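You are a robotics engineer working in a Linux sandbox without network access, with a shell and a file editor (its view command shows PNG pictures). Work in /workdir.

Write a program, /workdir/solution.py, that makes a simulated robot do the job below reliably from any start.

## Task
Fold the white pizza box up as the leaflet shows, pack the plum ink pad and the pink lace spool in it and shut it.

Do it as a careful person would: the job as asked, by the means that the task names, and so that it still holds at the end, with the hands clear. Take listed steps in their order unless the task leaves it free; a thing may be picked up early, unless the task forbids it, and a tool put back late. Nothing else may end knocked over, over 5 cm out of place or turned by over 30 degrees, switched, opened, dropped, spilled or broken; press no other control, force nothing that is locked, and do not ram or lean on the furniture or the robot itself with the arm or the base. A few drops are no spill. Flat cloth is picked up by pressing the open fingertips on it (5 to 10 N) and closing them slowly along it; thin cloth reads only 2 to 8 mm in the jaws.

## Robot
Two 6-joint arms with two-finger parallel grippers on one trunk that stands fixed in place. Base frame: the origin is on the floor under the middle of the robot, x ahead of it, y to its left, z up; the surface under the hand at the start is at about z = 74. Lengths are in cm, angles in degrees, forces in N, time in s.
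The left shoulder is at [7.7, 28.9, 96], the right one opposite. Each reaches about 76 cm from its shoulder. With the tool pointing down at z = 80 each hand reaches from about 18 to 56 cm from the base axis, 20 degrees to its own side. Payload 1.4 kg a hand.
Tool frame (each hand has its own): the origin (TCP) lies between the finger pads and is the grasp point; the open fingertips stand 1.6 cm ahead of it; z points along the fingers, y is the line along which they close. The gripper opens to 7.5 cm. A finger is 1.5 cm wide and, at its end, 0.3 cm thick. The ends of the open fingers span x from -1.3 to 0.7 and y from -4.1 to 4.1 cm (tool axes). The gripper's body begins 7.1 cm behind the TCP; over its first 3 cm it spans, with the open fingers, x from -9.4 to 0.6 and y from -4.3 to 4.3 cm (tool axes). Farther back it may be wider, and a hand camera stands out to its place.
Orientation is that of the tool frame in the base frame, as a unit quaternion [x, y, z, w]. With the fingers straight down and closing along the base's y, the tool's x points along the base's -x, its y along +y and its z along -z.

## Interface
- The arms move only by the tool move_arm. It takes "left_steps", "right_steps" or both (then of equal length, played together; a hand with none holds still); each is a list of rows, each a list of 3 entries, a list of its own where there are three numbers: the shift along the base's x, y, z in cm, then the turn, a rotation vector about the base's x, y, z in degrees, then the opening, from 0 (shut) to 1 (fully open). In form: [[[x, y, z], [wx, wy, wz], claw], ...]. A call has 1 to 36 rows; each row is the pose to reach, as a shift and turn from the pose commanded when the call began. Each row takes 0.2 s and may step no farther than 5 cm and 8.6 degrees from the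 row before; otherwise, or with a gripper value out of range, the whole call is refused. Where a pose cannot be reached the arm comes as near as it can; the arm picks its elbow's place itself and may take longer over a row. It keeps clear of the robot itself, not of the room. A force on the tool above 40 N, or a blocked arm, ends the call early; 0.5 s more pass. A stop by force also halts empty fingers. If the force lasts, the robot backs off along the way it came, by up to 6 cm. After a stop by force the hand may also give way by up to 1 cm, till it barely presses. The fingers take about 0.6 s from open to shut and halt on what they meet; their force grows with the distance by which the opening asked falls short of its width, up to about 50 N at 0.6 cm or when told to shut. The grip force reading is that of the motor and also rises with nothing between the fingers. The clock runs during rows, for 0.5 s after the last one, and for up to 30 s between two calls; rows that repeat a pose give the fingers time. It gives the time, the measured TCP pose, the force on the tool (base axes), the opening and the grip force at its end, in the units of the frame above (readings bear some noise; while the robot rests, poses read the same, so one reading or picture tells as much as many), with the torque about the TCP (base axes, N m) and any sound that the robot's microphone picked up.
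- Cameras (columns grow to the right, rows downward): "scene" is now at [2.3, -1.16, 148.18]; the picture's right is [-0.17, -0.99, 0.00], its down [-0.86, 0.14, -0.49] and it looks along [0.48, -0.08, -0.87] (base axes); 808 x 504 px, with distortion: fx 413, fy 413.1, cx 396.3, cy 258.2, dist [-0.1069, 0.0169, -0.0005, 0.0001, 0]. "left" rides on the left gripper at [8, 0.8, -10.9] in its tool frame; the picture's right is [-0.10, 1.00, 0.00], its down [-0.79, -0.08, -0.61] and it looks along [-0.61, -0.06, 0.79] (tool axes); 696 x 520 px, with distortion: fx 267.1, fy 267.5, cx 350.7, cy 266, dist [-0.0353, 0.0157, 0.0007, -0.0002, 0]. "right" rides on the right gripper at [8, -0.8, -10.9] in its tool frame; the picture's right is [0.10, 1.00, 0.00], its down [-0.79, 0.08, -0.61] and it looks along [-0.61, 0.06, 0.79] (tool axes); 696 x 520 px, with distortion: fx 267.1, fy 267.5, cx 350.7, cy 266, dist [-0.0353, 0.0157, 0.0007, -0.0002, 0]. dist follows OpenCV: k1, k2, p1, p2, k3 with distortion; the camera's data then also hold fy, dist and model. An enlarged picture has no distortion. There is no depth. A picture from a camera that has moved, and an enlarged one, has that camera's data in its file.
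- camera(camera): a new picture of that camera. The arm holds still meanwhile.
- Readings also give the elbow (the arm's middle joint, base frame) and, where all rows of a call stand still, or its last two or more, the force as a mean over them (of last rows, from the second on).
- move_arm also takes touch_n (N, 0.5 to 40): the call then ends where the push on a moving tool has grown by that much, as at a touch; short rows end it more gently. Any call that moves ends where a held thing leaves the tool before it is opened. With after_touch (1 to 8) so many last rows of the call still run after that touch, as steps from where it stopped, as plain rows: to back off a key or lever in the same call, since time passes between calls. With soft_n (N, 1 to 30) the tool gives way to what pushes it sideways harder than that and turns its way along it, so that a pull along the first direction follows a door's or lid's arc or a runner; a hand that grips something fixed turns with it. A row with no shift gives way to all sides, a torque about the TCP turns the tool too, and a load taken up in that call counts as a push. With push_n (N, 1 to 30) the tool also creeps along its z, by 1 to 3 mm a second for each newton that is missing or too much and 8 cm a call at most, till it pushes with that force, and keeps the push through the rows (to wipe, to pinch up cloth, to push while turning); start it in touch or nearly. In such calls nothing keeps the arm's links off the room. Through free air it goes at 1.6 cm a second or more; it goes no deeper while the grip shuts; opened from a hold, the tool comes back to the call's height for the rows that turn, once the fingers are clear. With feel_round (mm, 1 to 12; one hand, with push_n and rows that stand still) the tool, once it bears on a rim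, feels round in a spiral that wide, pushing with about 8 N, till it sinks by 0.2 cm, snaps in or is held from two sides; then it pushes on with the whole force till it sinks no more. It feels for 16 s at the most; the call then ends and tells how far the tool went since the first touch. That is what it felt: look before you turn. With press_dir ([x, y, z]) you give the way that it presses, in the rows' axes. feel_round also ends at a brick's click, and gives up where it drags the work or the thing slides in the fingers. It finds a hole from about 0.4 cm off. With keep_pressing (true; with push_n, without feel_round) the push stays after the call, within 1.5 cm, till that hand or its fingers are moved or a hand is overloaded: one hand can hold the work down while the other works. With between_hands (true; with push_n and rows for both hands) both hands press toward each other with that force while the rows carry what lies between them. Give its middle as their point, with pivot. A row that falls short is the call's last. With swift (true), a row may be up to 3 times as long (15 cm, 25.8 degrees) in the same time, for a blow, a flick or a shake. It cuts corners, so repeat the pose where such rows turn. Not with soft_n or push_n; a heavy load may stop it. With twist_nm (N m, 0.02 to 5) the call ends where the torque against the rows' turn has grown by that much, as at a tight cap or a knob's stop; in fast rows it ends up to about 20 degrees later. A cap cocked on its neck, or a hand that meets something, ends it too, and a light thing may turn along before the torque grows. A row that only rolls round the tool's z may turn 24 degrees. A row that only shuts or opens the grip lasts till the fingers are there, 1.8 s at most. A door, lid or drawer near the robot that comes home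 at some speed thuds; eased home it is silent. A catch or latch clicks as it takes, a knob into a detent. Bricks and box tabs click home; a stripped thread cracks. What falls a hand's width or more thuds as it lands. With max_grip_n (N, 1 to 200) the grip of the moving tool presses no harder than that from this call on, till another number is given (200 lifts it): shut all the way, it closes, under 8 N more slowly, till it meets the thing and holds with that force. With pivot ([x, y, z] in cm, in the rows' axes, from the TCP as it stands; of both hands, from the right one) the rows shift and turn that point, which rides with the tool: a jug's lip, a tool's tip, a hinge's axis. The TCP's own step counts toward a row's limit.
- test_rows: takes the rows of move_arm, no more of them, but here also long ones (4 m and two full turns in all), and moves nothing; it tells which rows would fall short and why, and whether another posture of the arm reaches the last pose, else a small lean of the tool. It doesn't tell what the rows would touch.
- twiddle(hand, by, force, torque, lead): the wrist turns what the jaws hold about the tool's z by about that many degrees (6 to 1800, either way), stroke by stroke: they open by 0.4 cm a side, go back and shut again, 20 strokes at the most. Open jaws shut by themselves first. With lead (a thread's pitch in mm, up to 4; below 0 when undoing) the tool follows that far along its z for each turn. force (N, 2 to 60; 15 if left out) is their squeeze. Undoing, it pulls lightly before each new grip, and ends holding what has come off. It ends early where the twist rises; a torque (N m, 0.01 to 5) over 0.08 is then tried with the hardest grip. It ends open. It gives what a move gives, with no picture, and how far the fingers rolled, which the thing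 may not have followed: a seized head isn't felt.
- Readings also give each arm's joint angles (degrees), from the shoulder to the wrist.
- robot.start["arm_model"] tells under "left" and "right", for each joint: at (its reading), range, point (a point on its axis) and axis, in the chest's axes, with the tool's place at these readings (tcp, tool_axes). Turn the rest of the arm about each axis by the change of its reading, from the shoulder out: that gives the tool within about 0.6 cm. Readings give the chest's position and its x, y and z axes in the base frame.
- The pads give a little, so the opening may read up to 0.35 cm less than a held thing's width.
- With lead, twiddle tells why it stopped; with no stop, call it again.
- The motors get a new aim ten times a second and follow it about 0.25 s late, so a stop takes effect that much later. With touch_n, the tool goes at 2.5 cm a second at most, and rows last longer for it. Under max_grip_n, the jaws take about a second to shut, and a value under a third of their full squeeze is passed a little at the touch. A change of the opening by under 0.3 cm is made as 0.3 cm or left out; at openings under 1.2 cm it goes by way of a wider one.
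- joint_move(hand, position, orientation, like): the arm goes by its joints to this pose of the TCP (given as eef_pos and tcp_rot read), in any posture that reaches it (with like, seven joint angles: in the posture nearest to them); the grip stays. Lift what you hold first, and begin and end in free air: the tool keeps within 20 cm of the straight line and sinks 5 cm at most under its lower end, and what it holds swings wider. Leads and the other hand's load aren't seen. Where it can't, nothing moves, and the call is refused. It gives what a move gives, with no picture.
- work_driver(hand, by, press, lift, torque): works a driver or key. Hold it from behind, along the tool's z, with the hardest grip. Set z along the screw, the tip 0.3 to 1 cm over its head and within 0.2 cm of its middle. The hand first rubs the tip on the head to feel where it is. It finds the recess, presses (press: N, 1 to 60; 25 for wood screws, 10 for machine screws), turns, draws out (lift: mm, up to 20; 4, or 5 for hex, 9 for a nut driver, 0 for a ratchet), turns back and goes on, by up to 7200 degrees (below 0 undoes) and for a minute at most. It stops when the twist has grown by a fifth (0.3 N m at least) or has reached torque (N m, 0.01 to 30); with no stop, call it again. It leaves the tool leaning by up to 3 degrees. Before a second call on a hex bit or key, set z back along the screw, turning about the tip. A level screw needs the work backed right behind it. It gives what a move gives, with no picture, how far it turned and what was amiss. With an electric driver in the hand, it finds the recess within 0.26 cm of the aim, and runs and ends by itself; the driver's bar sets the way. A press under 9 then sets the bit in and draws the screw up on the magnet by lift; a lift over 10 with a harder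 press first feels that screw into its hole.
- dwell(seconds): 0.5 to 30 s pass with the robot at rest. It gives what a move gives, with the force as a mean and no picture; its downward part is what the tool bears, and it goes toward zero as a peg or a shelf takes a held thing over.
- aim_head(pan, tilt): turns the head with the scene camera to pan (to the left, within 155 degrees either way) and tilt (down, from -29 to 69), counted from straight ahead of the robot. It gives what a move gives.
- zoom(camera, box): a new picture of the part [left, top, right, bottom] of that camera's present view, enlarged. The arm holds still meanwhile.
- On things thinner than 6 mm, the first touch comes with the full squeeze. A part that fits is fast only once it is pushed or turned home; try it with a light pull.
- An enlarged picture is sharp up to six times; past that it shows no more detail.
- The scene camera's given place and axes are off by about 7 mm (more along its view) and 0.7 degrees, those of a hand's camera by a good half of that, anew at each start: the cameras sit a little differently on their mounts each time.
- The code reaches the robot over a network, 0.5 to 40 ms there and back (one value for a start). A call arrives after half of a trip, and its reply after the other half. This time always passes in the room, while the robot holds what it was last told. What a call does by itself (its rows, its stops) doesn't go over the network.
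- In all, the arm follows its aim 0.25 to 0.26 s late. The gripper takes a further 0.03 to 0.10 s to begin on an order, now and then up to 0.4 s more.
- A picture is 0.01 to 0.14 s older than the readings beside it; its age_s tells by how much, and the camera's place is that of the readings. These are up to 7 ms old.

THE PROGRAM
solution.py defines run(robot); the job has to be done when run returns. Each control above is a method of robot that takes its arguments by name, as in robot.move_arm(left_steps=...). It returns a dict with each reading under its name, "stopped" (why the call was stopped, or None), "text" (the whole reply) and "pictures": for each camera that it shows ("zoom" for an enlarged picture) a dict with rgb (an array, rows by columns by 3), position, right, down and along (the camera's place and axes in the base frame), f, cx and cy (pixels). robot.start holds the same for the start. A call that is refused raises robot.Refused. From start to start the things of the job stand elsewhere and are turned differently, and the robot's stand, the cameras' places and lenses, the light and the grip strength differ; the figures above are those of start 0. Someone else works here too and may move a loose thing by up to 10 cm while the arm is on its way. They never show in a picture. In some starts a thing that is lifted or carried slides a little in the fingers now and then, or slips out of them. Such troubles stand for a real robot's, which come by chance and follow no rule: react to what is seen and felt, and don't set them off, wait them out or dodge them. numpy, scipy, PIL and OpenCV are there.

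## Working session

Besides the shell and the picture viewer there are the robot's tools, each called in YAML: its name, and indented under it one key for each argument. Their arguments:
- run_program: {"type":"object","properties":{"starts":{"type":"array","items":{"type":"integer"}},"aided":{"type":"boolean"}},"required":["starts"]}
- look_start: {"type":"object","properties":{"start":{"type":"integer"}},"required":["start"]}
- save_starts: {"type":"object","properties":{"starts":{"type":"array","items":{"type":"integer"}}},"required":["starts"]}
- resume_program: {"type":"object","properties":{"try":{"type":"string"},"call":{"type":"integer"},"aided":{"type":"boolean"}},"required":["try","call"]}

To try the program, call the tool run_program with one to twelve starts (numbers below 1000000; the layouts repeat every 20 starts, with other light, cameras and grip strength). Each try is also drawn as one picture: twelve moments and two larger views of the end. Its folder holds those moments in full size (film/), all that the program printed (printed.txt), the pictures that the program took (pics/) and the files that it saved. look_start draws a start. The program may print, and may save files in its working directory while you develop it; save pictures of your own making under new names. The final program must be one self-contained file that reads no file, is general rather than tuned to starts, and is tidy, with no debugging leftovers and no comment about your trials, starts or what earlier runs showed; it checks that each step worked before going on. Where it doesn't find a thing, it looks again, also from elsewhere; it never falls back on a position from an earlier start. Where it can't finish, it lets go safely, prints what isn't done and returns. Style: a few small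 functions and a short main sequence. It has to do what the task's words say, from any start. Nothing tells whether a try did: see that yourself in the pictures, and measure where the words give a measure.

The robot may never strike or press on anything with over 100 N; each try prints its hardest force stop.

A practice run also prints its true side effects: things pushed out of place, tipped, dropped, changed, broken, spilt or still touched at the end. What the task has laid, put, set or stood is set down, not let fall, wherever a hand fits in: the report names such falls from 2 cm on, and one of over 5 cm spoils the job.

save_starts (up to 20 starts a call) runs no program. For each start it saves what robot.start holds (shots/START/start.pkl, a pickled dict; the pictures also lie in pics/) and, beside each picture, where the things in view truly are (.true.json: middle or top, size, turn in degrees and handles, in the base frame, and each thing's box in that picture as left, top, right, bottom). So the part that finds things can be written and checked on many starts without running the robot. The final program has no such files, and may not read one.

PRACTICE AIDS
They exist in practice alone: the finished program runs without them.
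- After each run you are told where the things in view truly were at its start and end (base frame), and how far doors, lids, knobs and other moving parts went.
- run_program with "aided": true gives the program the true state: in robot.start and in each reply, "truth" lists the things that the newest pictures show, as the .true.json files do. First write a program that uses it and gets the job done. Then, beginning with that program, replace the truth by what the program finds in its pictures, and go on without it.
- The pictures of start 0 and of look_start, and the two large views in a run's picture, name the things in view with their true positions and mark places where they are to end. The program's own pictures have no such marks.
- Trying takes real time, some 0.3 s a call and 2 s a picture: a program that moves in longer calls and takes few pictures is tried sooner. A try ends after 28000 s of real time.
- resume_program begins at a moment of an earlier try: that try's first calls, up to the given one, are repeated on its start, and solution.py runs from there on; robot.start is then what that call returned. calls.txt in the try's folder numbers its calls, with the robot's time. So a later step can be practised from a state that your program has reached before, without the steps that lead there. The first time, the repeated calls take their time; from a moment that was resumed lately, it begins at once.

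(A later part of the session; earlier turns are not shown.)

```bash
cd /workdir && cat src/e_folding.py
```

```text
# ---------------------------------------------------------------- the tray

def hold_down(cell, hand, u, v, lean, force, tilt=0, azimuth=90):
    """Pins the blank to the table with the shut fingers."""
    R = attitude(azimuth * SIGN[hand], lean, tilt)
    cell.go(hand, cell.swing(hand, cell.way((u, v, 9), R)))
    cell.make_sure()
    cell.go(hand, [cell.way((u, v, 1.0), R)])
    cell.touch(hand, cell.way((u, v, CARD), R))
    cell.go(hand, [cell.way((u, v, CARD - 0.05), R, force=force)], cm=0.4)
    return [cell.way((u, v, w), R) for w in (0.2, 1.0)], [cell.way((u, v, 9), R)]


def let_go(cell, hand, hold):
    cell.go(hand, hold[0], cm=0.5)
    cell.go(hand, hold[1])
    cell.park(hand)


def stop_holding(cell, hand, hold):
    cell.park(OTHER[hand])
    let_go(cell, hand, hold)


def flick(cell, hand, hinge, outward, length, azimuth, lean, push, top, step):
    """Lifts a panel that lies flat by pressing a finger's pad against its cut edge and swinging it up."""
    R, finger = facing(azimuth, lean, 5, outward)

    def at(angle, out=0.1, up=0.0, push=0.0, down=0.0):
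        c, n = cs(angle)
        bending = np.interp(angle, (0, 13, 40), (0, 29, 41)) / length if push else 0
        point = hinge + (length + out) * (c * outward + n * UP) + up * UP
        return cell.way(point, R, 6, finger, -push * outward + ((bending - push * n) / c - down) * UP)

    cell.go(hand, cell.swing(hand, at(0, -0.8, 8)) + [at(0, -0.8, 1)])
    cell.touch(hand, at(0, -0.8, CARD))
    cell.go(hand, [at(0, -0.8, 0.8), at(0, 0.9, 0.8), at(0, 0.8, 0.2), at(0, 0.7, down=4)], cm=0.6)
    cell.go(hand, [at(0, push=newton, down=4) for newton in np.linspace(1, push, 7)], cm=1)
    cell.go(hand, [at(angle, push=push * (1 + angle / 100)) for angle in np.arange(0, top + 1, step)], cm=2)
    cell.go(hand, [at(top, 0, push=push / 2), at(top, 0), at(top - 15, 2.5, 1), at(top - 15, 2.5, 7)], cm=2)


def lift_side(cell, s, attempt):
    hand = "left" if s > 0 else "right"
    hold = hold_down(cell, OTHER[hand], -6.5 * s, 0, 38, (6 * s, 0, -19), tilt=10)
    flick(cell, hand, (8.65 * s, 0.3 * SIGN[hand], 0), s * X, 4.8, 90 * SIGN[hand], 38, 13 + 2 * attempt, 44, 4)
    stop_holding(cell, OTHER[hand], hold)
    cell.look(**{SIDE[s]: 20})


def raise_side(cell, s, attempt):
    """Pushes a lifted side over, well beyond upright, so that it springs back to upright."""
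    hand, start, top = "left" if s > 0 else "right", cell.angles[SIDE[s]], 154 + attempt
    R, finger = facing(90 * SIGN[hand], 38, 0, s * X)

    def at(angle, out=0.0, up=0.0, push=0.0):
        c, n = cs(angle)
        edge = np.array([4.8 * c + 0.14 * n + 0.55, max(4.8 * n - 0.85, 0.15)])
        face = np.array([3.8 * c + 0.14 * n + 0.25, 0.14 + 3.8 * n - 0.14 * c])
        u, w = edge + np.interp(angle, (80, 110), (0, 1)) * (face - edge)
        direction = -s * X if angle < 90 else -s * n * X + c * UP
        point = (s * (8.65 + u + out), 0.3 * SIGN[hand], w + up)
        return cell.way(point, R, np.interp(angle, (30, 100), (0, OPEN)), -finger, push * direction)

    def needed(angle):
        return min(np.interp(angle, (45, 70, 135, 150), (10.5, 6.5, 6.5, 10)), 3 + (angle - start) * (0.5 if start < 35 else 0.12))

    hold = hold_down(cell, OTHER[hand], -6.5 if s > 0 else 2.5, 0 if s > 0 else 1, 38, (6 * s, 0, -19), tilt=10 if s > 0 else 6)
    cell.go(hand, cell.swing(hand, at(start, 1.0, 7)) + [at(start, 1.0, 2.5)])
    cell.go(hand, [at(start, 1.0), at(start, push=3)], cm=1.2)
    cell.go(hand, [at(angle, push=needed(angle)) for angle in [*np.arange(start + 10, top, 10), top]], cm=1)
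    cell.wait(8)
    cell.go(hand, [at(angle) for angle in np.linspace(top - 12, 82, 5)] + [at(82, 0.8), at(82, 0.8, 6)], cm=1.5)
    stop_holding(cell, OTHER[hand], hold)
    cell.look(**{SIDE[s]: 92, ear_name(s, "left"): -30, ear_name(s, "right"): -30})


def ear_name(s, hand):
    return f"{SIDE[s]} {'front' if hand == 'left' else 'back'} ear"


def fold_ear(cell, s, hand, attempt):
    """Grips an ear from above and twists it in."""
    t, wall, now = SIGN[hand], cell.angles[SIDE[s]], cell.angles[ear_name(s, hand)]
    start, top = max(now, 0 if s > 0 else 22), 153 + attempt

    def at(angle, opening=0.0, up=0.0, loose=0.0):
        along, across = (np.array([-s * n, t * c, 0]) for c, n in (cs(angle), cs(angle + 90)))
        azimuth = math.degrees(math.atan2(along[1], along[0]))
        R, out = (attitude(azimuth, 20), 5.1 - 0.5 * loose) if s > 0 else (attitude(azimuth + 180), 3.6 - 1.3 * loose)
        side = cell.box[0] + cell.box[1] @ (8.65 * s, 7.58 * t, 0), cell.box[1] @ turn(-s * (1.5 + loose * (wall - 91.5)) * Y)
        return way_in(side, (2.4 + up) * UP + out * along + loose * 3 * cs(now - start)[1] * across, R, opening)

    hold = hold_down(cell, OTHER[hand], 0, -15.5 * t, 30, (0, 0, -8))
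    cell.go(hand, cell.swing(hand, at(start, 7, 6, 1)) + [at(start, 7, 0, 1)])
    cell.go(hand, [at(start, 7 * share, 0, share) for share in (0.8, 0.6, 0.4, 0.2, 0, 0, 0, 0)], max_grip_n=20)
    cell.go(hand, [at(angle) for angle in np.linspace(start, top, 19)], deg=8)
    cell.wait(6)
    cell.go(hand, [at(angle) for angle in np.linspace(top, 93, 8)] + [at(93, 2.5)] * 4 + [at(93, 2.5, 6)], deg=8)
    stop_holding(cell, OTHER[hand], hold)
    cell.look(SIDE[s], **{ear_name(s, hand): 91})


def before_front(cell, v, w, opening, tilt, side, force=(0, 0), u=-1, lean=17):
    """The left hand across the front wall, with its outer (1) or inner (-1) fingertip at v, w."""
    R, outer = facing(180, lean, tilt, Y)
    return cell.way((u, v, w), R, opening, side * outer, (0, *force))


def outside_front(panel, v, **angles):
    """Where (v, w) a point on the underside of the flat front gets to."""
    R, t = folded(angles)[panel]
    return (R @ (0, v, -CARD / 2) + t)[1:]


def lift_front(cell, attempt):
    hold = hold_down(cell, "right", 0, -4.5, 38, (0, 4, -16))
    flick(cell, "left", (0, 12.72, 0), Y, 5.23, 180, 25, 12 + attempt, 44 + 4 * attempt, 4)
    stop_holding(cell, "right", hold)
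    cell.look(top=15)


def raise_front(cell, attempt):
    """Slides a finger under the lifted front, stands the wall up and bends its top over the ears."""
    def at(v, w, tilt=62, force=(0, 0)):
        return before_front(cell, v, w, 5.5, tilt, 1, force, lean=12)

    def pushing(front, top, inner, force):
        return at(*outside_front("inner", 14.1, front=front, top=top, inner=inner), np.interp(front, (20, 80), (62, 45)), force)

    def rising(front):
        moment = np.interp(front, (0, 13, 40, 90), (0, 27, 38, 44))
        return pushing(front, 10, 25, moment / 6.2 * np.array(cs(front + np.interp(front, (20, 90), (100, 125)))))

    hold = hold_down(cell, "right", -0.5, -1, 36, (0, 5, -17), -24, 140)
    cell.go("left", cell.swing("left", at(20.5, 8)) + [at(20.5, 1.7)])
    cell.go("left", [at(20.5, 0.2), at(14.1, 0.2, force=(-1, 0))], cm=1)
    cell.go("left", [rising(front) for front in np.linspace(4, 90, 16)], cm=1)
    cell.go("left", [pushing(90, top, 30, force) for top, force in zip(range(15, 76, 15), ((-8, -6), (-8, -9), (-6, -11), (-5, -11), (-4, -11)))], cm=0.4)
    cell.wait(4)
    cell.go("left", [pushing(88, 50, 25, (-4, -2)), pushing(70, 40, 20, (-1, 0)), pushing(40, 35, 20, (0, 0)), at(13.5, 6, 45), at(17, 11, 45)], cm=1.2)
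    stop_holding(cell, "right", hold)
    cell.angles.update(top=35, inner=25)
    cell.look(front=45)


def roll_front(cell, attempt):
    """One finger holds the front wall upright, the other folds the inner wall down and the palm presses its tabs home."""
    def at(v, w, opening, tilt, force=(0, 0), u=-4.5, part=HEEL):
        R, outer = facing(180, -25, tilt, Y)
        return cell.way((u, v, w), R, opening, outer, (0, *force), part)

    def rising(front, out=0.0, push=0.0):
        return at(*outside_front("front", 11.5, front=front) + out * np.array(cs(35)), 6.6, 56, push * np.array(cs(front + 100)))

    def press(inward, *stops):
        cell.go("left", [at(8.04, w, opening, 0, (-inward, -down), 6.3, PALM) for w, opening, down in stops for _ in range(4)], cm=0.6)

    hold = hold_down(cell, "right", -1.5, -3.5, 36, (0, 4, -15), -24, 140)
    cell.go("left", cell.swing("left", rising(35, 9)) + [rising(35, 1)])
    cell.go("left", [rising(35 + 55 * share, push=10 * share) for share in np.linspace(0, 1, 7)], cm=1)
    cell.go("left", [at(8.04, 3.7, opening, 56, (-9, -2)) for opening in (*np.linspace(6.6, 3.8, 9), 3.8, 3.8)], max_grip_n=200)
    folding = ((3.7, 3.8, 35, 3), (3.7, 3.8, 15, 5), (3.6, 3.8, 0, 6), (3.2, 3.5, 0, 7), (2.7, 3.3, 0, 8), (2.2, 3.0, 0, 8))
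    cell.go("left", [at(8.04, w, opening, tilt, (-7, -down)) for w, opening, tilt, down in folding for _ in range(2)], cm=0.8, deg=5)
    press(6, (5.3, 3, 12), (5.15, 2.6, 19), (5.3, 2.6, 5))
    press(1, (5.3, 2.6, 4))
    let_go(cell, "right", hold)
    for narrowest in (0.85, 0.7, 0.95):
        if not cell.clicks:
            press(1, (5.4, 2.2, 1), (5.5, 1.6, 0), (5.5, narrowest, 0), (5.5, narrowest, 0))
            press(1, (5.3, narrowest, 9), (5.15, narrowest, 16), (5.05, narrowest, 20), (5.1, 1.8, 18))
    cell.go("left", [at(8.4, *stop) for stop in ((2.1, 2, 0), (2.2, 3.5, 3), (2.4, 5, 6), (2.8, 6, 10), (4.5, 6, 20), (7, 6, 25), (12, 6, 25))], cm=1.5)
    cell.park("left")
    cell.angles.update(top=85, inner=95, far=90, near=90)
    cell.look(front=90)


def drag(cell, place):
    """Slides the blank over the table under two fingertips, which trail behind the wrists."""
    start = place_of(cell.box)
    u = np.clip(39 - (start[0] + place[0]) / 2, -3.5, 3.5)
    spots = {"left": (u, 5.5), "right": (u, -15.5)}

    def spot(hand, place):
        return np.array([*place[:2], 0]) + turn(place[2] * UP) @ (*spots[hand], 0)

    def at(hand, share, w, pull=0.0, push=0.0):
        shift = spot(hand, place) - spot(hand, start)
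        ahead = shift / max(np.linalg.norm(shift), 1.0)
        R = turn(13 * np.cross(UP, ahead)) @ attitude(115 * SIGN[hand], 16)
        return way_in(WORLD, spot(hand, start + share * (place - start)) + w * UP, R, force=pull * ahead - push * UP)

    cell.move({hand: cell.swing(hand, at(hand, 0, 9)) for hand in HANDS})
    cell.make_sure()
    cell.move({hand: [at(hand, 0, 1)] for hand in HANDS})
    for hand in HANDS:
        cell.touch(hand, at(hand, 0, CARD))
    cell.move({hand: [at(hand, share, CARD, 5, 9) for share in np.linspace(0, 1, 11)] + [at(hand, 1, CARD, 5, 9), at(hand, 1, CARD, 0, 4)]
               for hand in HANDS}, cm=1.2)
    cell.move({hand: [at(hand, 1, w) for w in (1, 9)] for hand in HANDS})
    cell.park(*HANDS)
    cell.box = box_at(*place)
    cell.look()


# ---------------------------------------------------------------- the lid

def on_front(cell, opening=0.0, w=1.3, box=None):
    return way_in(box or cell.box, (-1, 7.56, w), attitude(180, 10), opening)


def pinch_front(cell):
    """The left hand takes the tray by its front wall."""
    if not cell.pinching:
        cell.go("left", cell.swing("left", on_front(cell, 4, 10)))
        cell.make_sure()
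        cell.go("left", [on_front(cell, 4)] + [on_front(cell)] * 5, max_grip_n=200)
        cell.pinching = True
    cell.go("left", [on_front(cell)])


def release_front(cell):
    if cell.pinching:
        cell.go("left", [on_front(cell, 3)] * 3 + [on_front(cell, 3, 10)])
        cell.pinching = False
        cell.park("left")
        cell.look()


def carry(cell, place):
    pinch_front(cell)
    cell.go("left", [on_front(cell, box=box_at(*stop)) for stop in np.linspace(place_of(cell.box), place, 6)[1:]], cm=1.5, deg=4)
    cell.box = box_at(*place)
    cell.look("back", "lid")


def behind(cell, v, w, tilt, opening=0.0, force=(0, 0), side=1):
    """The right hand lying flat behind the box, with its lower fingertip at v, w."""
    R, lower = facing(180, 12, tilt, -Y)
    return cell.way((0, v, w), R, opening, side * lower, (0, *force))


def outside_lid(back, lid, r, out):
    """The point (v, w) that lies r along the lid and out beyond its middle layer, and the lid's normal."""
    (cb, nb), (c, n) = cs(back), cs(back + lid)
    return np.array([-7.9 - 4.8 * cb - r * c - out * n, 0.14 + 4.8 * nb + r * n - out * c]), np.array([n, c])


def raise_back(cell, attempt):
    """Tips the tray forward to get the right hand under the lid, and pushes the back wall upright."""
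    def tipped(angle):
        R, edge = turn(-angle * X), np.array([0, 8.04, 0])
        return on_front(cell, box=(cell.box[0] + cell.box[1] @ (edge - R @ edge), cell.box[1] @ R))

    def on_lid(back, lid, r, tilt=72, out=0.0, push=0.0, slide=0.0):
        point, normal = outside_lid(back, lid, r, 0.3 + out)
        return behind(cell, *point, tilt, force=push * normal + slide * normal[::-1] * [-1, 1])

    pinch_front(cell)
    cell.go("left", [tipped(angle) for angle in (5, 10, 15)], deg=3)
    cell.go("right", cell.swing("right", behind(cell, -38, 14, 65)) + [behind(cell, -36, 6.5, 72), behind(cell, -27.5, 6.5, 72)])
    cell.move({"left": [tipped(angle) for angle in (12, 8, 4, 0)], "right": [on_lid(12, 12, 16), on_lid(15, 15, 16)]}, cm=1.5, deg=3)
    cell.go("right", [on_lid(25, 20, 16, push=1.5), on_lid(35, 25, 16, push=1.5)], cm=2)
    cell.go("right", [on_lid(back, 25, r, push=30 / (r + 4.5), slide=-1) for back, r in ((45, 10), (50, 7), (55, 4))], cm=2)
    cell.go("right", [on_lid(back, 25, 3.5, 65, push=4.5) for back in (64, 73, 82, 91)], cm=1)
    cell.wait(7)
    cell.go("right", [on_lid(back, 20, 3.5, 70) for back in (80, 65, 50)]
            + [on_lid(45, 20, 3.5, 70, 3), behind(cell, -32, 9, 65), cell.way((0, -34, 20), attitude(200, 20))], cm=2)
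    cell.park("right")
    cell.look(back=43, lid=3)


def astride(cell, panel, angles, point, heading, flip, opening):
    """Fingers on both faces of a panel; the point and the fingers' heading are those on the flat blank."""
    R, t = folded({**cell.angles, **angles})[panel]
    along = np.array([*cs(heading), 0])
    return cell.way(R @ (*point, 0) + t, R @ np.column_stack([np.cross(flip * UP, along), flip * UP, along]), opening)


def fold_wing(cell, s, attempt):
    """Grips a wing from the lid's end and twists it in."""
    wing, back, lid = SIDE[s] + " wing", cell.angles["back"], cell.angles["lid"]
    start, top, r, heading = max(15, cell.angles[wing]), 152, 2.8, 90 + 15 * s
    rest = 0.66 * (top - 14)

    def at(angle, opening=0.0, out=0.0, loose=0.0, share=1.0):
        now = {"lid": lid + share * (60 - back - lid), wing: angle}
        way = astride(cell, wing, now, (s * (8.2 + r), -24.2) - out * np.array(cs(heading)), heading, s, opening)
        slack = r * (cs(angle)[1] - cs(cell.angles[wing])[1])
        return way._replace(p=way.p - loose * slack * cell.box[1] @ folded(cell.angles)["lid"][0][:, 2])

    pinch_front(cell)
    cell.go("right", cell.swing("right", at(start, 7, 4.5, 1, 0)) + [at(start, 7, 0, 1, 0)])
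    cell.go("right", [at(start, 7 * share, 0, share, 0) for share in (1, 0.75, 0.5, 0.25, 0, 0, 0)], max_grip_n=200)
    cell.go("right", [at(start + share * (top - start), share=share) for share in np.linspace(0, 1, 20)], deg=8)
    cell.wait(7)
    cell.go("right", [at(angle) for angle in np.linspace(top, rest, 9)] + [at(rest, 2.5)] * 4 + [at(rest, 2.5, 5.5)], deg=8)
    cell.park("right")
    cell.look("back", "lid", **{wing: 90})


def fold_flap(cell, attempt):
    """Bends the flap just so far that it stays springy: it holds the lid shut by pressing on the front wall."""
    start, top = np.array([cell.angles[name] for name in ("back", "lid", "flap")]), 105 + 5 * attempt
    bent, rest = np.array([40, 0, top]), np.array([start[0], 5, 0.66 * (top - 14)])

    def at(angles, opening=0.0, out=0.0):
        return astride(cell, "flap", dict(zip(("back", "lid", "flap"), angles)), (1, -29.1 - out), 58, 1, opening)

    pinch_front(cell)
    cell.go("right", cell.swing("right", at(start, 6, 4.5)) + [at(start, 6)] + [at(start)] * 5, max_grip_n=200)
    cell.go("right", [at(angles) for angles in np.linspace(start, bent, 19)], cm=2)
    cell.wait(7)
    cell.go("right", [at(angles) for angles in np.linspace(bent, rest, 9)] + [at(rest, 4)] * 4 + [at(rest, 4, 5)], cm=2)
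    cell.park("right")
    cell.look("back", "lid", flap=60)


def shut(cell, attempt):
    """The right hand swings back wall and lid over; the left backs the tray, then tucks the flap in."""
    def backing(push=0.0, v=8.04, w=4.3, opening=1.0):
        return before_front(cell, v, w, opening, 65, 1, (-push, 0), 0, 12)

    def lifting(back, lid, r, push=0.0, out=0.0):
        return behind(cell, *(outside_lid(back, lid, r, 0.4 + out)[0] - OPEN * np.array(cs(72))), 72, OPEN, (push, -push / 2))

    def swinging(lid, push, down):
        c, n = cs(lid)
        tilt = math.degrees(math.acos(-(0.14 - 0.14 * c + 1.14 * n) / OPEN)) - lid
        return behind(cell, -8.04, 3.8, tilt, OPEN, (push, -down))

    def tucking(lid, flap, out=0.0, push=0.0):
        R, t = folded({"back": 90, "lid": lid, "flap": flap})["flap"]
        _, v, w = R @ (0, -30.3, -0.45) + t
        return before_front(cell, v + out, w, 0, 65, 0, (-push, 0), 0, 12)

    release_front(cell)
    back, lid, flap = (cell.angles[name] for name in ("back", "lid", "flap"))
    cell.go("left", cell.swing("left", before_front(cell, 12, 9, 1, 40, 1, u=0, lean=12)))
    cell.make_sure()
    cell.go("right", cell.swing("right", behind(cell, -34, 12, 60, OPEN)))
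    cell.move({"left": [backing(v=10, w=3.5), backing(v=8.2)],
               "right": [behind(cell, -32, 5, 72, OPEN), behind(cell, -24, 2.8, 72, OPEN), lifting(back, lid, 9, out=0.3)]}, cm=2)
    path = ((50, 2, 8.7, 0.5), (58, 4, 8.4, 1), (66, 6, 8.1, 1.5), (74, 8, 7.8, 2), (82, 10, 7.5, 2), (90, 13, 7.1, 2.5), (90, 22, 6.6, 2.5))
    cell.move({"left": [backing(stop[3]) for stop in path], "right": [lifting(*stop) for stop in path]})
    cell.go("right", [swinging(angle, 3, 2.5) for angle in (28, 34, 40, 44, 48, 52, 56, 60, 65)], cm=0.5, deg=4)
    cell.move({"left": [backing(2), backing(), backing(v=9, opening=0), backing(v=11, w=6, opening=0), tucking(65, flap, 3.5), tucking(65, flap, 1)],
               "right": [swinging(65, 2, 3), swinging(65, 0, 3)]}, cm=1.2)
    shares = np.linspace(0, 1, 7)
    cell.move({"left": [tucking(65, flap + (100 - flap) * share, push=4 * share) for share in shares],
               "right": [swinging(65, 4 * share, 2) for share in shares]})
    lids = (68, 71, 74, 77, 80)
    cell.move({"left": [tucking(angle, 100 - (angle - 65) / 4, push=4) for angle in lids], "right": [swinging(angle, 4, 4) for angle in lids]})
    cell.move({"left": [tucking(80, 96, push=2), tucking(80, 96), tucking(80, 95, 0.5), tucking(80, 95, 3), before_front(cell, 14, 12, 1, 40, 1)],
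               "right": [swinging(80, 1, 5), swinging(80, -1, 6), swinging(80, 0, 6)]}, cm=1.5)
    cell.go("right", [swinging(angle, 1, down) for angle, down in ((83, 7), (86, 8), (89, 10), (92, 12), (92, 14))], cm=0.5, deg=4)
    cell.wait(8)
    cell.go("right", [behind(cell, -8.2, 3.8, 8, OPEN, (0, -8)), behind(cell, -8.5, 4.2, 8, OPEN), behind(cell, -9.3, 5, 8, OPEN),
                      behind(cell, -22, 16, 30, OPEN)], cm=1)
    cell.park(*HANDS)
    cell.wait(5)
    cell.angles["flap"] = 88
    cell.look(back=88, lid=92)
```

```bash
cd /workdir && cat src/f_packing.py src/g_main.py; cat dev/debug.py dev/b.py dev/tr.sh
```

```text
# ---------------------------------------------------------------- the items

SPOTS = {PAD.name: (2.6, 2.4), SPOOL.name: (-2.6, -3.8)}
LANE = ((-19.5, -22.0), (-14.0, -4.0))     # the way past the lid
GRIP_HEIGHT = 0.4


def in_tray(cell, place):
    return abs((np.array([*place[:2], TABLE]) - cell.box[0]) @ cell.box[1]).max() < 7


def hand_view(cell, hand):
    cam = Camera(cell.call("camera", camera=hand)["pictures"][hand])
    return cell.model[hand].camera(cam, cell.read(hand))


def locate(cell, item):
    """Looks for an item on its side of the table, then all over it, then from the hands."""
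    def area(*sides):
        return cell.picture(np.array([(x, y, TABLE) for x in (22, 62) for y in sides]))

    s = SIGN[item.hand]
    for view in (lambda: area(12 * s, 52 * s), lambda: area(-22, 22), lambda: hand_view(cell, item.hand),
                 lambda: area(-12 * s, -52 * s), lambda: hand_view(cell, OTHER[item.hand])):
        place = find_item(view(), item)
        if place is not None:
            cell.items[item.name] = (item, place)
            return place
    raise Stopped(f"the {item.name} is not in sight")


def over_item(cell, item, place, w, opening):
    """The hand upright over an item's middle, its fingertips w above the table."""
    def margin(way):
        q = joints(item.hand, *cell.model[item.hand].order(way))
        return min(np.minimum(q - LIMITS[:, 0], LIMITS[:, 1] - q).min(), 12)

    turns = (0, 180) if item is PAD else (0, 30, 60)
    azimuths = [(place[2] + 90) % 180 - 90 + 90 * SIGN[item.hand] if item is PAD else 90 * SIGN[item.hand]]
    options = [attitude(azimuths[0] + SIGN[item.hand] * more, 0, tilt) for tilt in (0, 5, -5, 10, -10) for more in turns]
    R = max(options, key=lambda R: margin(way_in(WORLD, (*place[:2], 1), R)))
    return way_in(WORLD, np.array([*place[:2], w]) + 0.9 * R[:, 0], R, opening)


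def pick(cell, item):
    hand, place = item.hand, locate(cell, item)
    for _ in range(4):
        cell.go(hand, cell.swing(hand, over_item(cell, item, place, 8, OPEN)))
        cell.go(hand, [over_item(cell, item, place, 4.5, OPEN)] * 2)
        before, place = place, find_item(hand_view(cell, hand), item, place)
        if place is None:
            raise Stopped(f"the {item.name} is gone")
        if math.dist(place[:2], before[:2]) < 1.5:
            break
    cell.go(hand, [over_item(cell, item, place, w, OPEN) for w in (3, GRIP_HEIGHT, GRIP_HEIGHT)], cm=1)
    cell.go(hand, [over_item(cell, item, place, GRIP_HEIGHT, 0)] * 7, max_grip_n=14)
    check_grip(cell, item)
    del cell.items[item.name]
    return place


def check_grip(cell, item):
    if abs(cell.width(item.hand) - item.width) > 0.8:
        raise Stopped(f"the {item.name} is not in the fingers")


def low_route(cell, stops):
    """Points (x, y, height) along these stops, just high enough to clear the box and the other item."""
    points = np.vstack([np.linspace(a, b, int(math.dist(a, b) / 1.5) + 2) for a, b in zip(stops, stops[1:])])
    tops = np.vstack([rim_of(cell.box, cell.angles), *([*place[:2], TABLE + item.height] for item, place in cell.items.values())])
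    near = np.linalg.norm(points[:, None] - tops[:, :2], axis=2) < 6.5
    return np.column_stack([points, np.where(near, tops[:, 2] - TABLE, 0).max(1) + 1.3])


def bring(cell, item, start, stops, end, level):
    """Carries the item that is held from start by the stops to end, and sets it down there."""
    hand, first, last = item.hand, over_item(cell, item, start, GRIP_HEIGHT, 0), over_item(cell, item, end, GRIP_HEIGHT + level, 0)
    route = low_route(cell, [start[:2], *stops, end[:2]])
    turns = np.linspace(joints(hand, first.p, first.R)[5], joints(hand, last.p, last.R)[5], len(route))
    ways = []
    for (x, y, w), share, roll in zip(route, np.linspace(0, 1, len(route)), turns):
        q = joints(hand, first.p + (x - start[0], y - start[1], 0), first.R)
        R = links(hand, np.r_[q[:5], roll]).R if share < 1 else last.R
        ways.append(way_in(WORLD, np.array([x, y, w + GRIP_HEIGHT]) + 0.9 * R[:, 0], R))
    cell.go(hand, ways, cm=2)
    check_grip(cell, item)
    cell.go(hand, [last._replace(p=last.p + 0.8 * UP)], cm=1.5)
    check_grip(cell, item)
    cell.go(hand, [last._replace(force=-3 * UP)] * 2, cm=0.4)
    cell.go(hand, [last._replace(opening=item.width + 1.3)] * 4 + [last._replace(p=last.p + 9 * UP, opening=item.width + 1.3)], cm=1.5)
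    cell.park(hand)


def put_aside(cell, item):
    """Moves an item that lies where the blank is to be folded to a bare spot beside that."""
    start, s = pick(cell, item), SIGN[item.hand]
    x, y = GRID[..., 0], GRID[..., 1]
    merit = np.minimum(cell.bare, 6) - 0.03 * abs(x - start[0]) - abs(s * y - 35) / 4 - 9 * ((x > 52) | (x < cell.table_edge + 4) | (x < 28))
    end = np.array([*GRID[np.unravel_index(merit.argmax(), merit.shape)][:2], 0])
    bring(cell, item, start, [], end, 0)


def try_packing(cell):
    """The poses that packing passes through; at each an item might have to be set down."""
    for item, _ in cell.items.values():
        stops = [*LANE * (item is SPOOL), SPOTS[item.name]]
        cell.go(item.hand, [cell.way((u, v, 1), attitude(90 * SIGN[item.hand]), OPEN, force=-8 * UP) for u, v in stops])
        cell.park(item.hand)


def pack(cell, item):
    def on_table(u, v):
        return (cell.box[0] + cell.box[1] @ (u, v, 0))[:2]

    start = pick(cell, item)
    stops = [on_table(*stop) for stop in LANE] if ((start[:2] - cell.box[0][:2]) @ cell.box[1][:2, 1]) < -15 else []
    bring(cell, item, start, stops, np.array([*on_table(*SPOTS[item.name]), place_of(cell.box)[2]]), CARD)


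# ---------------------------------------------------------------- the job

Step = namedtuple("Step", "what act limits clicks", defaults=[0])


def tray_steps():
    for s in (-1, 1):
        yield Step(f"lift the {SIDE[s]} side", partial(lift_side, s=s), {SIDE[s]: (9, 125)})
    for s, side in SIDE.items():
        yield Step(f"stand the {side} side up", partial(raise_side, s=s), {side: (85, 105)})
    for hand in HANDS:
        for s in SIDE:
            yield Step(f"fold the {ear_name(s, hand)} in", partial(fold_ear, s=s, hand=hand), {ear_name(s, hand): (74, 110)})
    yield Step("lift the front", lift_front, {"front+top": (8, 250)})
    yield Step("raise the front wall", raise_front, {"front": (22, 125)})
    yield Step("lock the inner wall", roll_front, {"front": (84, 96)}, clicks=1)


def lid_steps():
    yield Step("raise the back wall", raise_back, {"back": (30, 100)})
    for s in (-1, 1):
        yield Step(f"fold the {SIDE[s]} wing in", partial(fold_wing, s=s), {SIDE[s] + " wing": (83, 110)})
    yield Step("fold the flap in", fold_flap, {"flap": (50, 100)})


def withdraw(cell):
    """Lets go of whatever the hands hold and takes them away, the right one first."""
    cell.pinching = False
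    for hand in HANDS[::-1]:
        p, R = cell.model[hand].tool(joints(hand, *cell.read(hand)))
        here = Way(p + 0.2 * UP, R, cell.width(hand), TIP, np.zeros(3))
        loose = here._replace(opening=min(here.opening + 2, OPEN))
        back = loose._replace(p=p - 7 * R[:, 2] + UP)
        if p[2] < TABLE + 20:
            with suppress(Stopped):
                cell.go(hand, [here, loose, loose, loose, back, back._replace(p=np.r_[back.p[:2], max(back.p[2], TABLE + 14)])], cm=2)
        with suppress(Stopped):
            cell.park(hand)


def is_done(cell, step):
    return cell.clicks >= step.clicks and all(low <= sum(cell.angles[name] for name in names.split("+")) <= high
                                              for names, (low, high) in step.limits.items())


def make_room(cell, act, shift, berth=0.0):
    """Brings the box to where the arms have room for an act."""
    for _ in range(3):
        place = Rehearsal(cell, act, berth).best_place()
        if abs((place - place_of(cell.box)) * [1, 1, 0.4]).max() < 1:
            return
        shift(cell, place)


def achieve(cell, step, shift):
    """Does a step till it is seen to be done."""
    for attempt in range(4):
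        if is_done(cell, step):
            return
        act = partial(step.act, attempt=attempt)
        try:
            make_room(cell, act, shift)
            act(cell)
        except Stopped:
            withdraw(cell)
            with suppress(Stopped):
                cell.look(*"+".join(step.limits).split("+"))
    if not is_done(cell, step):
        raise Unfinished(step.what)


def persist(cell, what, attempt):
    """Repeats an attempt till it says that it has worked."""
    for _ in range(5):
        try:
            if attempt():
                return
        except Stopped:
            withdraw(cell)
    raise Unfinished(what)


def clear_away(cell, item):
    if SIGN[item.hand] * locate(cell, item)[1] > item.keep_off:
        return True
    put_aside(cell, item)
    return False


def stow(cell, item):
    if not cell.pinching:
        cell.look()
        if in_tray(cell, locate(cell, item)):
            del cell.items[item.name]
            return True
    make_room(cell, try_packing, carry, berth=8)
    release_front(cell)
    pack(cell, item)
    return False


def prepare(cell):
    persist(cell, "find the flat box", partial(survey, cell))
    for hand in HANDS:
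        persist(cell, f"measure the {hand} arm", partial(calibrate, cell, hand))
    for item in (PAD, SPOOL):
        persist(cell, f"move the {item.name} out of the way", partial(clear_away, cell, item))


def do_job(cell):
    for step in tray_steps():
        achieve(cell, step, drag)
    for step in lid_steps():
        achieve(cell, step, carry)
    for item in (PAD, SPOOL):
        persist(cell, f"pack the {item.name}", partial(stow, cell, item))
    achieve(cell, Step("shut the lid", shut, {"back": (80, 100), "lid": (84, 110)}), carry)


def run(robot):
    cell = Cell(robot)
    try:
        prepare(cell)
        do_job(cell)
    except Unfinished as step:
        withdraw(cell)
        print(f"Not done: {step}, and what comes after it.")


# ================================================================ DEV LAYER
import pickle, base64, zlib, time, signal
np.set_printoptions(precision=2, suppress=True, linewidth=200)
NAMES = {"left side": "far", "right side": "near", "left front ear": "far front ear", "right front ear": "near front ear", "left back ear": "far back ear", "right back ear": "near back ear", "front wall": "front", "wall top": "top", "inner wall": "inner", "back wall": "back", "lid": "lid", "lid flap": "flap", "left lid wing": "far wing", "right lid wing": "near wing"}
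SHORT = lambda n: n if " " not in n else "".join(w[0] for w in n.split())
class DBG: calls = 0; log = []; marks = {}; told = {}; verbose = 0; lines = []; looks = []
def say(*a, level=0):
    s = re.sub(r"\[ +", "[", re.sub(" +", " ", " ".join(map(str, a))))
    DBG.lines.append(s)
    if level <= DBG.verbose: print(s)
def truth(cell):
    t = cell.reply.get("truth") or []
    return {x["name"].replace("white pizza box ", ""): x for x in (t["things"] if isinstance(t, dict) else t)}
def true_place(cell):
    b = truth(cell).get("white pizza box")
    return None if not b or "centre" not in b else np.array([*b["centre"][:2], (b["yaw"] + 360) % 360 - 180, b["tilt"]])
def true_angles(cell):
    T = truth(cell); return {v: T[k]["now"] for k, v in NAMES.items() if k in T and "now" in T[k]}
_call = Cell.call
def call(self, control, **k):
    r = _call(self, control, **k); DBG.calls += 1
    A = true_angles(self); ch = {n: a for n, a in A.items() if abs(a - DBG.told.get(n, 0)) >= 1.5}; DBG.told.update(ch)
    import traceback
    where = "<".join(f.name for f in traceback.extract_stack()[::-1] if f.name not in ("call", "play", "move", "go", "<module>", "<lambda>", "run", "achieve", "_achieve", "look_", "do_job", "experiment", "persist", "prepare", "touch_") and "solution" in f.filename)[:26]
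    DBG.log.append((DBG.calls, control, where, dict(self.aim), {a: b for a, b in r.items() if a not in ("pictures", "arm_model")}))
    heard = [l for l in r["text"].split("\n") if "heard" in l]
    if control == "move_arm":
        s = f"#{DBG.calls} {where}"
        for h in HANDS:
            if h + "_steps" in k and self.read(h)[0][2] < 90: s += f" {h[0].upper()}{self.box[1].T @ (self.model[h].tool(joints(h, *self.read(h)))[0] - self.box[0])}|{np.linalg.norm(r[h + '_wrist_force']):.0f} w{self.width(h):.1f}"
        say(s, true_place(self), *(f"{SHORT(n)}={a:.0f}" for n, a in ch.items()), *heard, level=2)
    if r["stopped"] or "out of reach" in r["text"]: say(f"#{DBG.calls} {where} STOP", (r["stopped"] or "")[:110], [l[:150] for l in r["text"].split("\n") if "out of reach" in l], level=1 if "left the tool" in (r["stopped"] or "") else 0)
    return r
Cell.call = call
_fit = fit_box
def fit_box(*a):
    out = _fit(*a); DBG.fit = out[2]; DBG.looks.append((DBG.calls, a[0].p, a[0].R, a[3:], out)); return out
_look = Cell.look
def look_(self, *free, **expected):
    try: return _look(self, *free, **expected)
    finally:
        A, tp = true_angles(self), true_place(self)
        say(f"#{DBG.calls} look", np.round(place_of(self.box), 1), "" if tp is None else np.round(place_of(self.box) - tp[:3], 1), f"fit {DBG.fit:.2f}", *(f"{SHORT(n)}={self.angles[n]:.0f}" + (f"/{A[n]:.0f}" if n in A else "") for n in (*free, *expected)), level=1)
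Cell.look = look_
_touch = Cell.touch
def touch_(self, hand, way):
    z = self.model[hand].x[2]; _touch(self, hand, way); say(f"touch {hand} {self.model[hand].x[2] - z:.2f}", level=1)
Cell.touch = touch_
def mark(cell, tag):
    d = {k: v for k, v in cell.__dict__.items() if k not in ("robot", "reply", "model", "eye", "items")}
    d.update(x={h: (m.x, 0) for h, m in cell.model.items()}, eye={**cell.eye.__dict__, "image": None}, items={n: p for n, (_, p) in cell.items.items()}, calls=DBG.calls)
    DBG.marks[tag] = zlib.compress(pickle.dumps(d)); say("MARK", tag, DBG.calls, level=1)
def restore(cell, blob):
    d = pickle.loads(zlib.decompress(blob))
    for h, (x, droop) in d.pop("x").items(): cell.model[h].x = x
    cell.eye = Camera.__new__(Camera); cell.eye.__dict__.update(d.pop("eye"), image=np.zeros((504, 808, 3), np.float32))
    cell.items = {n: (PAD if n == PAD.name else SPOOL, p) for n, p in d.pop("items").items()}
    DBG.calls = d.pop("calls"); cell.__dict__.update(d)
    return cell
def flush():
    pickle.dump(DBG.marks, open("marks.pkl", "wb")); pickle.dump((DBG.log, DBG.looks), open("log.pkl", "wb")); open("trace.txt", "w").write("\n".join(DBG.lines))
_Stopped_init = Stopped.__init__
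def _stopped(self, *a): _Stopped_init(self, *a); say("Stopped:", str(a[0])[:60])
Stopped.__init__ = _stopped
_achieve = achieve
class Enough(Exception): pass
DBG.until = None
def achieve(cell, step, shift):
    if is_done(cell, step): return
    n = DBG.calls
    try: _achieve(cell, step, shift)
    finally:
        A = true_angles(cell)
        say(f"== {step.what} #{n}-{DBG.calls} at", np.round(place_of(cell.box)), *(f"{SHORT(k)}={cell.angles[k]:.0f}" + (f"/{A[k]:.0f}" if k in A else "") for k in "+".join(step.limits).split("+")))
    mark(cell, step.what)
    if DBG.until and DBG.until in step.what: raise Enough()
_persist = persist
def persist(cell, what, attempt):
    n = DBG.calls; _persist(cell, what, attempt); say(f"== {what} #{n}-{DBG.calls}", level=0 if "pack" in what or DBG.calls - n > 40 else 1); mark(cell, what)
    if DBG.until and DBG.until in what: raise Enough()
def run(robot):
    import resource; resource.setrlimit(resource.RLIMIT_CPU, (1500, 1500))
    DBG.calls = 0; DBG.log = []; DBG.marks = {}; DBG.told = {}; DBG.lines = []; DBG.looks = []
    cell = Cell(robot); t = time.time()
    if STATE: restore(cell, base64.b64decode(STATE))
    try: experiment(cell)
    except (Unfinished, Stopped, Enough) as why: say("ENDED:", why)
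    finally: say(f"calls {DBG.calls} real {time.time() - t:.0f}s"); flush()
#!/usr/bin/env python3
"""b.py exp.py [rundir tag]: src + dev layer + experiment -> solution.py"""
import sys,glob,pickle,base64,zlib
src=''.join(open(f).read() for f in sorted(glob.glob('/workdir/src/*.py')))+open('/workdir/dev/debug.py').read()
state=None
if len(sys.argv)>2:
    blob=pickle.load(open(glob.glob(f'/workdir/runs/{sys.argv[2]}')[0]+'/marks.pkl','rb'))[sys.argv[3]]
    state=base64.b64encode(blob); print('resume call',pickle.loads(zlib.decompress(blob))['calls'],len(state))
src+=f'STATE={state!r}\n'+open('/workdir/dev/'+sys.argv[1]).read()
compile(src,'solution.py','exec'); open('/workdir/solution.py','w').write(src)
#!/bin/bash
# tr.sh run lo hi [exclude]
awk -v lo=$2 -v hi=$3 '{n=substr($1,2)+0} $1~/^#/{keep=(n>=lo&&n<=hi)} keep' /workdir/runs/$1*/trace.txt | grep -v "${4:-touch\|hold_down\|park\|stop_hold\|MARK}" | sed 's/STOP stopped in row \([0-9]*\) (\([a-z]*\) hand): the held thing left.*/left-tool \1 \2/; s/roll_front/rf/; s/raise_front/Rf/; s/\. /  /g; s/  */ /g' | cut -c1-150
```

```bash
cd /workdir && dev/tr.sh 076 352 453; cat runs/076*/printed.txt
```

```text
#354 look [37.8 -2 -4 ] [-0.5 0.5 0 ] fit 0.93
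#360 rf L[-4.85 11.44 6.53]|5 w6.6 [38.4 -2.3 -4 0 ]
#361 rf L[-4.73 7.33 7.76]|11 w6.6 [38.2 -2.6 -3 0 ] ffe=94 nfe=94 front=91
#362 rf L[-4.74 8.03 6.56]|9 w3.9 [38.2 -2.6 -2 0 ]
#363 rf L[-4.69 6.01 4.03]|10 w3.0 [38.2 -2.7 -2 0 ] top=94 inner=45
#364 press<rf L[-5.04 6.62 3.43]|2 w2.5 [38.1 -2.6 -2 0 ] ffe=92 nfe=92 top=97 inner=57
#364 press<rf left-tool 9 left
#365 press<rf L[-4.94 6.45 3.36]|6 w2.5 R[-1.56 -4.47 1.36]|23 w0.0 [38.1 -2.6 -2 0 ]
#366 press<rf L[-5 6.62 3.42]|6 w2.5 [38.1 -2.6 -2 0 ]
#367 let_go<rf R[-1.64 -4.45 2.03]|3 w0.0 [38.1 -2.6 -2 0 ]
#368 let_go<rf R[-1.78 -4.49 10.09]|4 w0.0 [38.1 -2.6 -2 0 ] ffe=90 nfe=90
#371 press<rf L[-4.66 6.5 3.47]|0 w2.1 [38.1 -3.2 -5 0 ] front=89 inner=62
#371 press<rf left-tool 3 left
#372 press<rf L[-4.85 6.89 3.99]|2 w1.6 [38 -3.4 -4 0 ] top=70 inner=105
#372 press<rf left-tool 6 left
#373 press<rf L[-4.9 7.29 4.02]|1 w0.9 [37.8 -3 -4 1 ] inner=110
#373 press<rf left-tool 8 left
#374 press<rf L[-4.87 7.36 4.02]|6 w0.9 [37.8 -3 -4 1 ]
#375 press<rf L[-5.12 7.25 3.27]|16 w1.8 [37.8 -2.9 -4 0 ] front=91 top=88 inner=91 heard: click, click
#376 rf L[-4.77 6.45 14.65]|2 w6.0 [37.8 -2.9 -4 0 ]
#379 look [37.4 -2.4 -4.2] [-0.4 0.5 -0.2] fit 0.96 front=90/89
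== lock the inner wall #352-379 at [37 -2 -4.] front=90/89
#380 pinch_front<carry<make_roo L[-0.75 7.56 11.62]|5 w4.0 [37.8 -2.9 -4 0 ]
#381 look [37.4 -2.4 -4.2] [-0.4 0.5 -0.2] fit 0.98
#382 pinch_front<carry<make_roo L[-0.66 7.57 2.97]|3 w0.9 [37.8 -3.1 -4 0 ]
#383 pinch_front<carry<make_roo L[-0.66 7.57 2.97]|3 w0.9 [37.8 -3.1 -4 0 ]
#384 carry<make_room L[-4.52 16.24 2.94]|6 w0.9 [35.1 5.8 0 0 ]
#385 look [34.8 6.3 0 ] [-0.3 0.5 0 ] fit 0.98 back=1/-1 lid=-1/-0
#386 pinch_front<raise_back L[-0.57 7.45 2.98]|4 w0.9 [35.3 5.6 0 0 ]
#387 raise_back L[-0.63 8.36 2.94]|4 w0.9 [35.3 6 1 14 ]
#388 raise_back R[0.18 -29.01 6.83]|4 w0.0 [35.2 6 0 14 ]
#389 raise_back L[-0.65 7.21 3.01]|2 w0.9 R[0.11 -28.18 9.28]|3 w0.0 [35.3 5.3 0 2 ] lid=12 flap=2
#390 raise_back [35.4 5.5 0 1 ]
#391 raise_back R[0.05 -13.16 8.69]|5 w0.0 [35.2 6 0 0 ] back=62 lid=8
#392 raise_back R[0.04 -8.18 8.68]|7 w0.0 [35.1 6.2 0 0 ] back=91 lid=14
#394 raise_back [35.1 5.9 0 0 ] back=42 lid=0
#397 look [34.8 6.4 0.2] [-0.4 0.5 0.2] fit 0.99 back=36/41 lid=6/0
== raise the back wall #379-397 at [35 6 0.] back=36/41
#398 pinch_front<carry<make_roo L[-0.68 7.62 2.99]|2 w0.9 [35.2 5.9 0 0 ]
#399 carry<make_room L[8.37 21.95 2.93]|4 w0.9 [44.1 20.2 0 0 ]
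#400 look [43.8 20.6 0 ] [-0.3 0.4 0 ] fit 1.00 back=36/41 lid=5/0
#401 pinch_front<fold_wing L[-0.66 7.59 2.94]|1 w0.9 [44.2 20.2 0 0 ]
#402 fold_wing R[-11.95 -21.32 11.51]|3 w6.9 [44.2 20.2 0 0 ]
#403 fold_wing R[-11.87 -20.63 12.16]|1 w0.2 [44.2 20.2 0 0 ] nw=14
#404 fold_wing R[-4.9 -16.33 15.46]|6 w0.2 [44.3 20.2 0 0 ] lid=10 flap=-4 nw=151
#406 fold_wing [44.3 20.3 0 0 ] lid=-1 flap=-1 nw=90
#408 look [44 20.8 0.5] [-0.3 0.6 0.5] fit 0.97 back=32/39 lid=6/-1 nw=92
== fold the near wing in #397-408 at [44 21 1.] nw=92
#409 pinch_front<carry<make_roo L[-0.69 7.64 2.96]|3 w0.9 [44.3 20.2 0 0 ]
#410 carry<make_room L[-5.44 4.05 2.87]|4 w0.9 [37.6 16.8 -15 0 ]
#411 look [37.3 17.3 -14.9] [-0.3 0.5 0.1] fit 0.99 back=37/39 lid=0/-1
#412 pinch_front<fold_wing L[-0.66 7.61 2.94]|1 w0.9 [37.6 16.8 -15 0 ]
#413 fold_wing R[11.78 -21.81 11.12]|4 w7.0 [37.6 16.8 -15 0 ]
#414 fold_wing R[11.86 -21.41 11.58]|2 w0.2 [37.7 16.7 -15 0 ] fw=14
#415 fold_wing [37.7 16.8 -14 0 ] lid=20 fw=150
#417 fold_wing [37.7 16.8 -14 0 ] lid=7 fw=89
#419 look [37.8 18.8 -13.8] [0.1 2 0.2] fit 0.93 back=39/41 lid=-0/7 fw=82
#420 pinch_front<fold_wing L[-0.68 7.57 2.96]|4 w0.9 [38.1 18.1 -13 0 ]
#421 fold_wing R[8.66 -19.23 14.31]|3 w7.0 [38.1 18.1 -14 0 ]
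#422 fold_wing R[8.79 -19.19 14.18]|2 w0.2 [38.2 18.1 -13 0 ] fw=81
#423 fold_wing [37.9 18.4 -16 0 ] lid=20 flap=-14 fw=151
#425 fold_wing [38.1 18.3 -14 0 ] lid=7 flap=-1 fw=90
#428 look [38.3 20.5 -13 ] [0.1 2.2 1 ] fit 0.93 back=40/42 lid=1/7 fw=82
#429 pinch_front<carry<make_roo L[-0.66 7.58 2.91]|1 w0.9 [38.7 20.1 -13 0 ]
#430 carry<make_room L[-1.36 5.42 2.86]|4 w0.9 [37.4 18.1 -13 0 ]
#431 look [37.4 20.3 -12.8] [0.1 2.2 0.2] fit 0.93 back=40/42 lid=1/7
#432 pinch_front<fold_wing L[-0.67 7.67 2.88]|2 w0.9 [37.9 19.8 -13 0 ]
#433 fold_wing R[8.67 -18.92 14.63]|3 w7.0 [37.8 19.9 -13 0 ]
#434 fold_wing R[8.76 -18.9 14.52]|4 w0.2 [37.9 19.8 -12 0 ] fw=81
#435 fold_wing [37.7 20.2 -15 0 ] lid=21 flap=-13 fw=150
#437 fold_wing [37.8 20.1 -13 0 ] lid=8 flap=-1 fw=90
#440 look [37.9 22.5 -12 ] [0.1 2.4 1 ] fit 0.94 back=39/42 lid=2/8 fw=81
#441 pinch_front<carry<make_roo L[-0.66 7.64 2.92]|4 w0.9 [38.3 22 -12 0 ]
#442 carry<make_room L[-1.17 3.56 2.86]|3 w0.9 [36.7 18.2 -14 0 ]
#444 look [36.8 20.6 -13 ] [0.1 2.4 1 ] fit 0.93 back=39/42 lid=2/8
#445 pinch_front<fold_wing L[-0.81 7.59 2.85]|4 w0.9 [37 20.1 -13 0 ]
#446 fold_wing R[8.69 -18.98 14.54]|3 w7.0 [36.9 20.1 -13 0 ]
#447 fold_wing R[8.74 -18.93 14.46]|3 w0.2 [37.1 20.1 -12 0 ] fw=80
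#448 fold_wing R[5.09 -17.55 15.08]|11 w0.2 [36.8 20.5 -15 1 ] lid=22 flap=-11 fw=145
#450 fold_wing [36.9 20.4 -13 0 ] lid=9 flap=-1 fw=90
#453 look [37.1 23.3 -11.9] [0.1 3 1.1] fit 0.93 back=42/43 lid=-1/9 fw=77
== fold the far wing in #408-453 at [37 23 -12.] fw=77
ENDED: fold the far wing in
calls 453 real 652s
== lock the inner wall #352-379 at [37. -2. -4.] front=90/89
== raise the back wall #379-397 at [35. 6. 0.] back=36/41
== fold the near wing in #397-408 at [44. 21. 1.] nw=92
== fold the far wing in #408-453 at [37. 23. -12.] fw=77
ENDED: fold the far wing in
calls 453 real 652s
```

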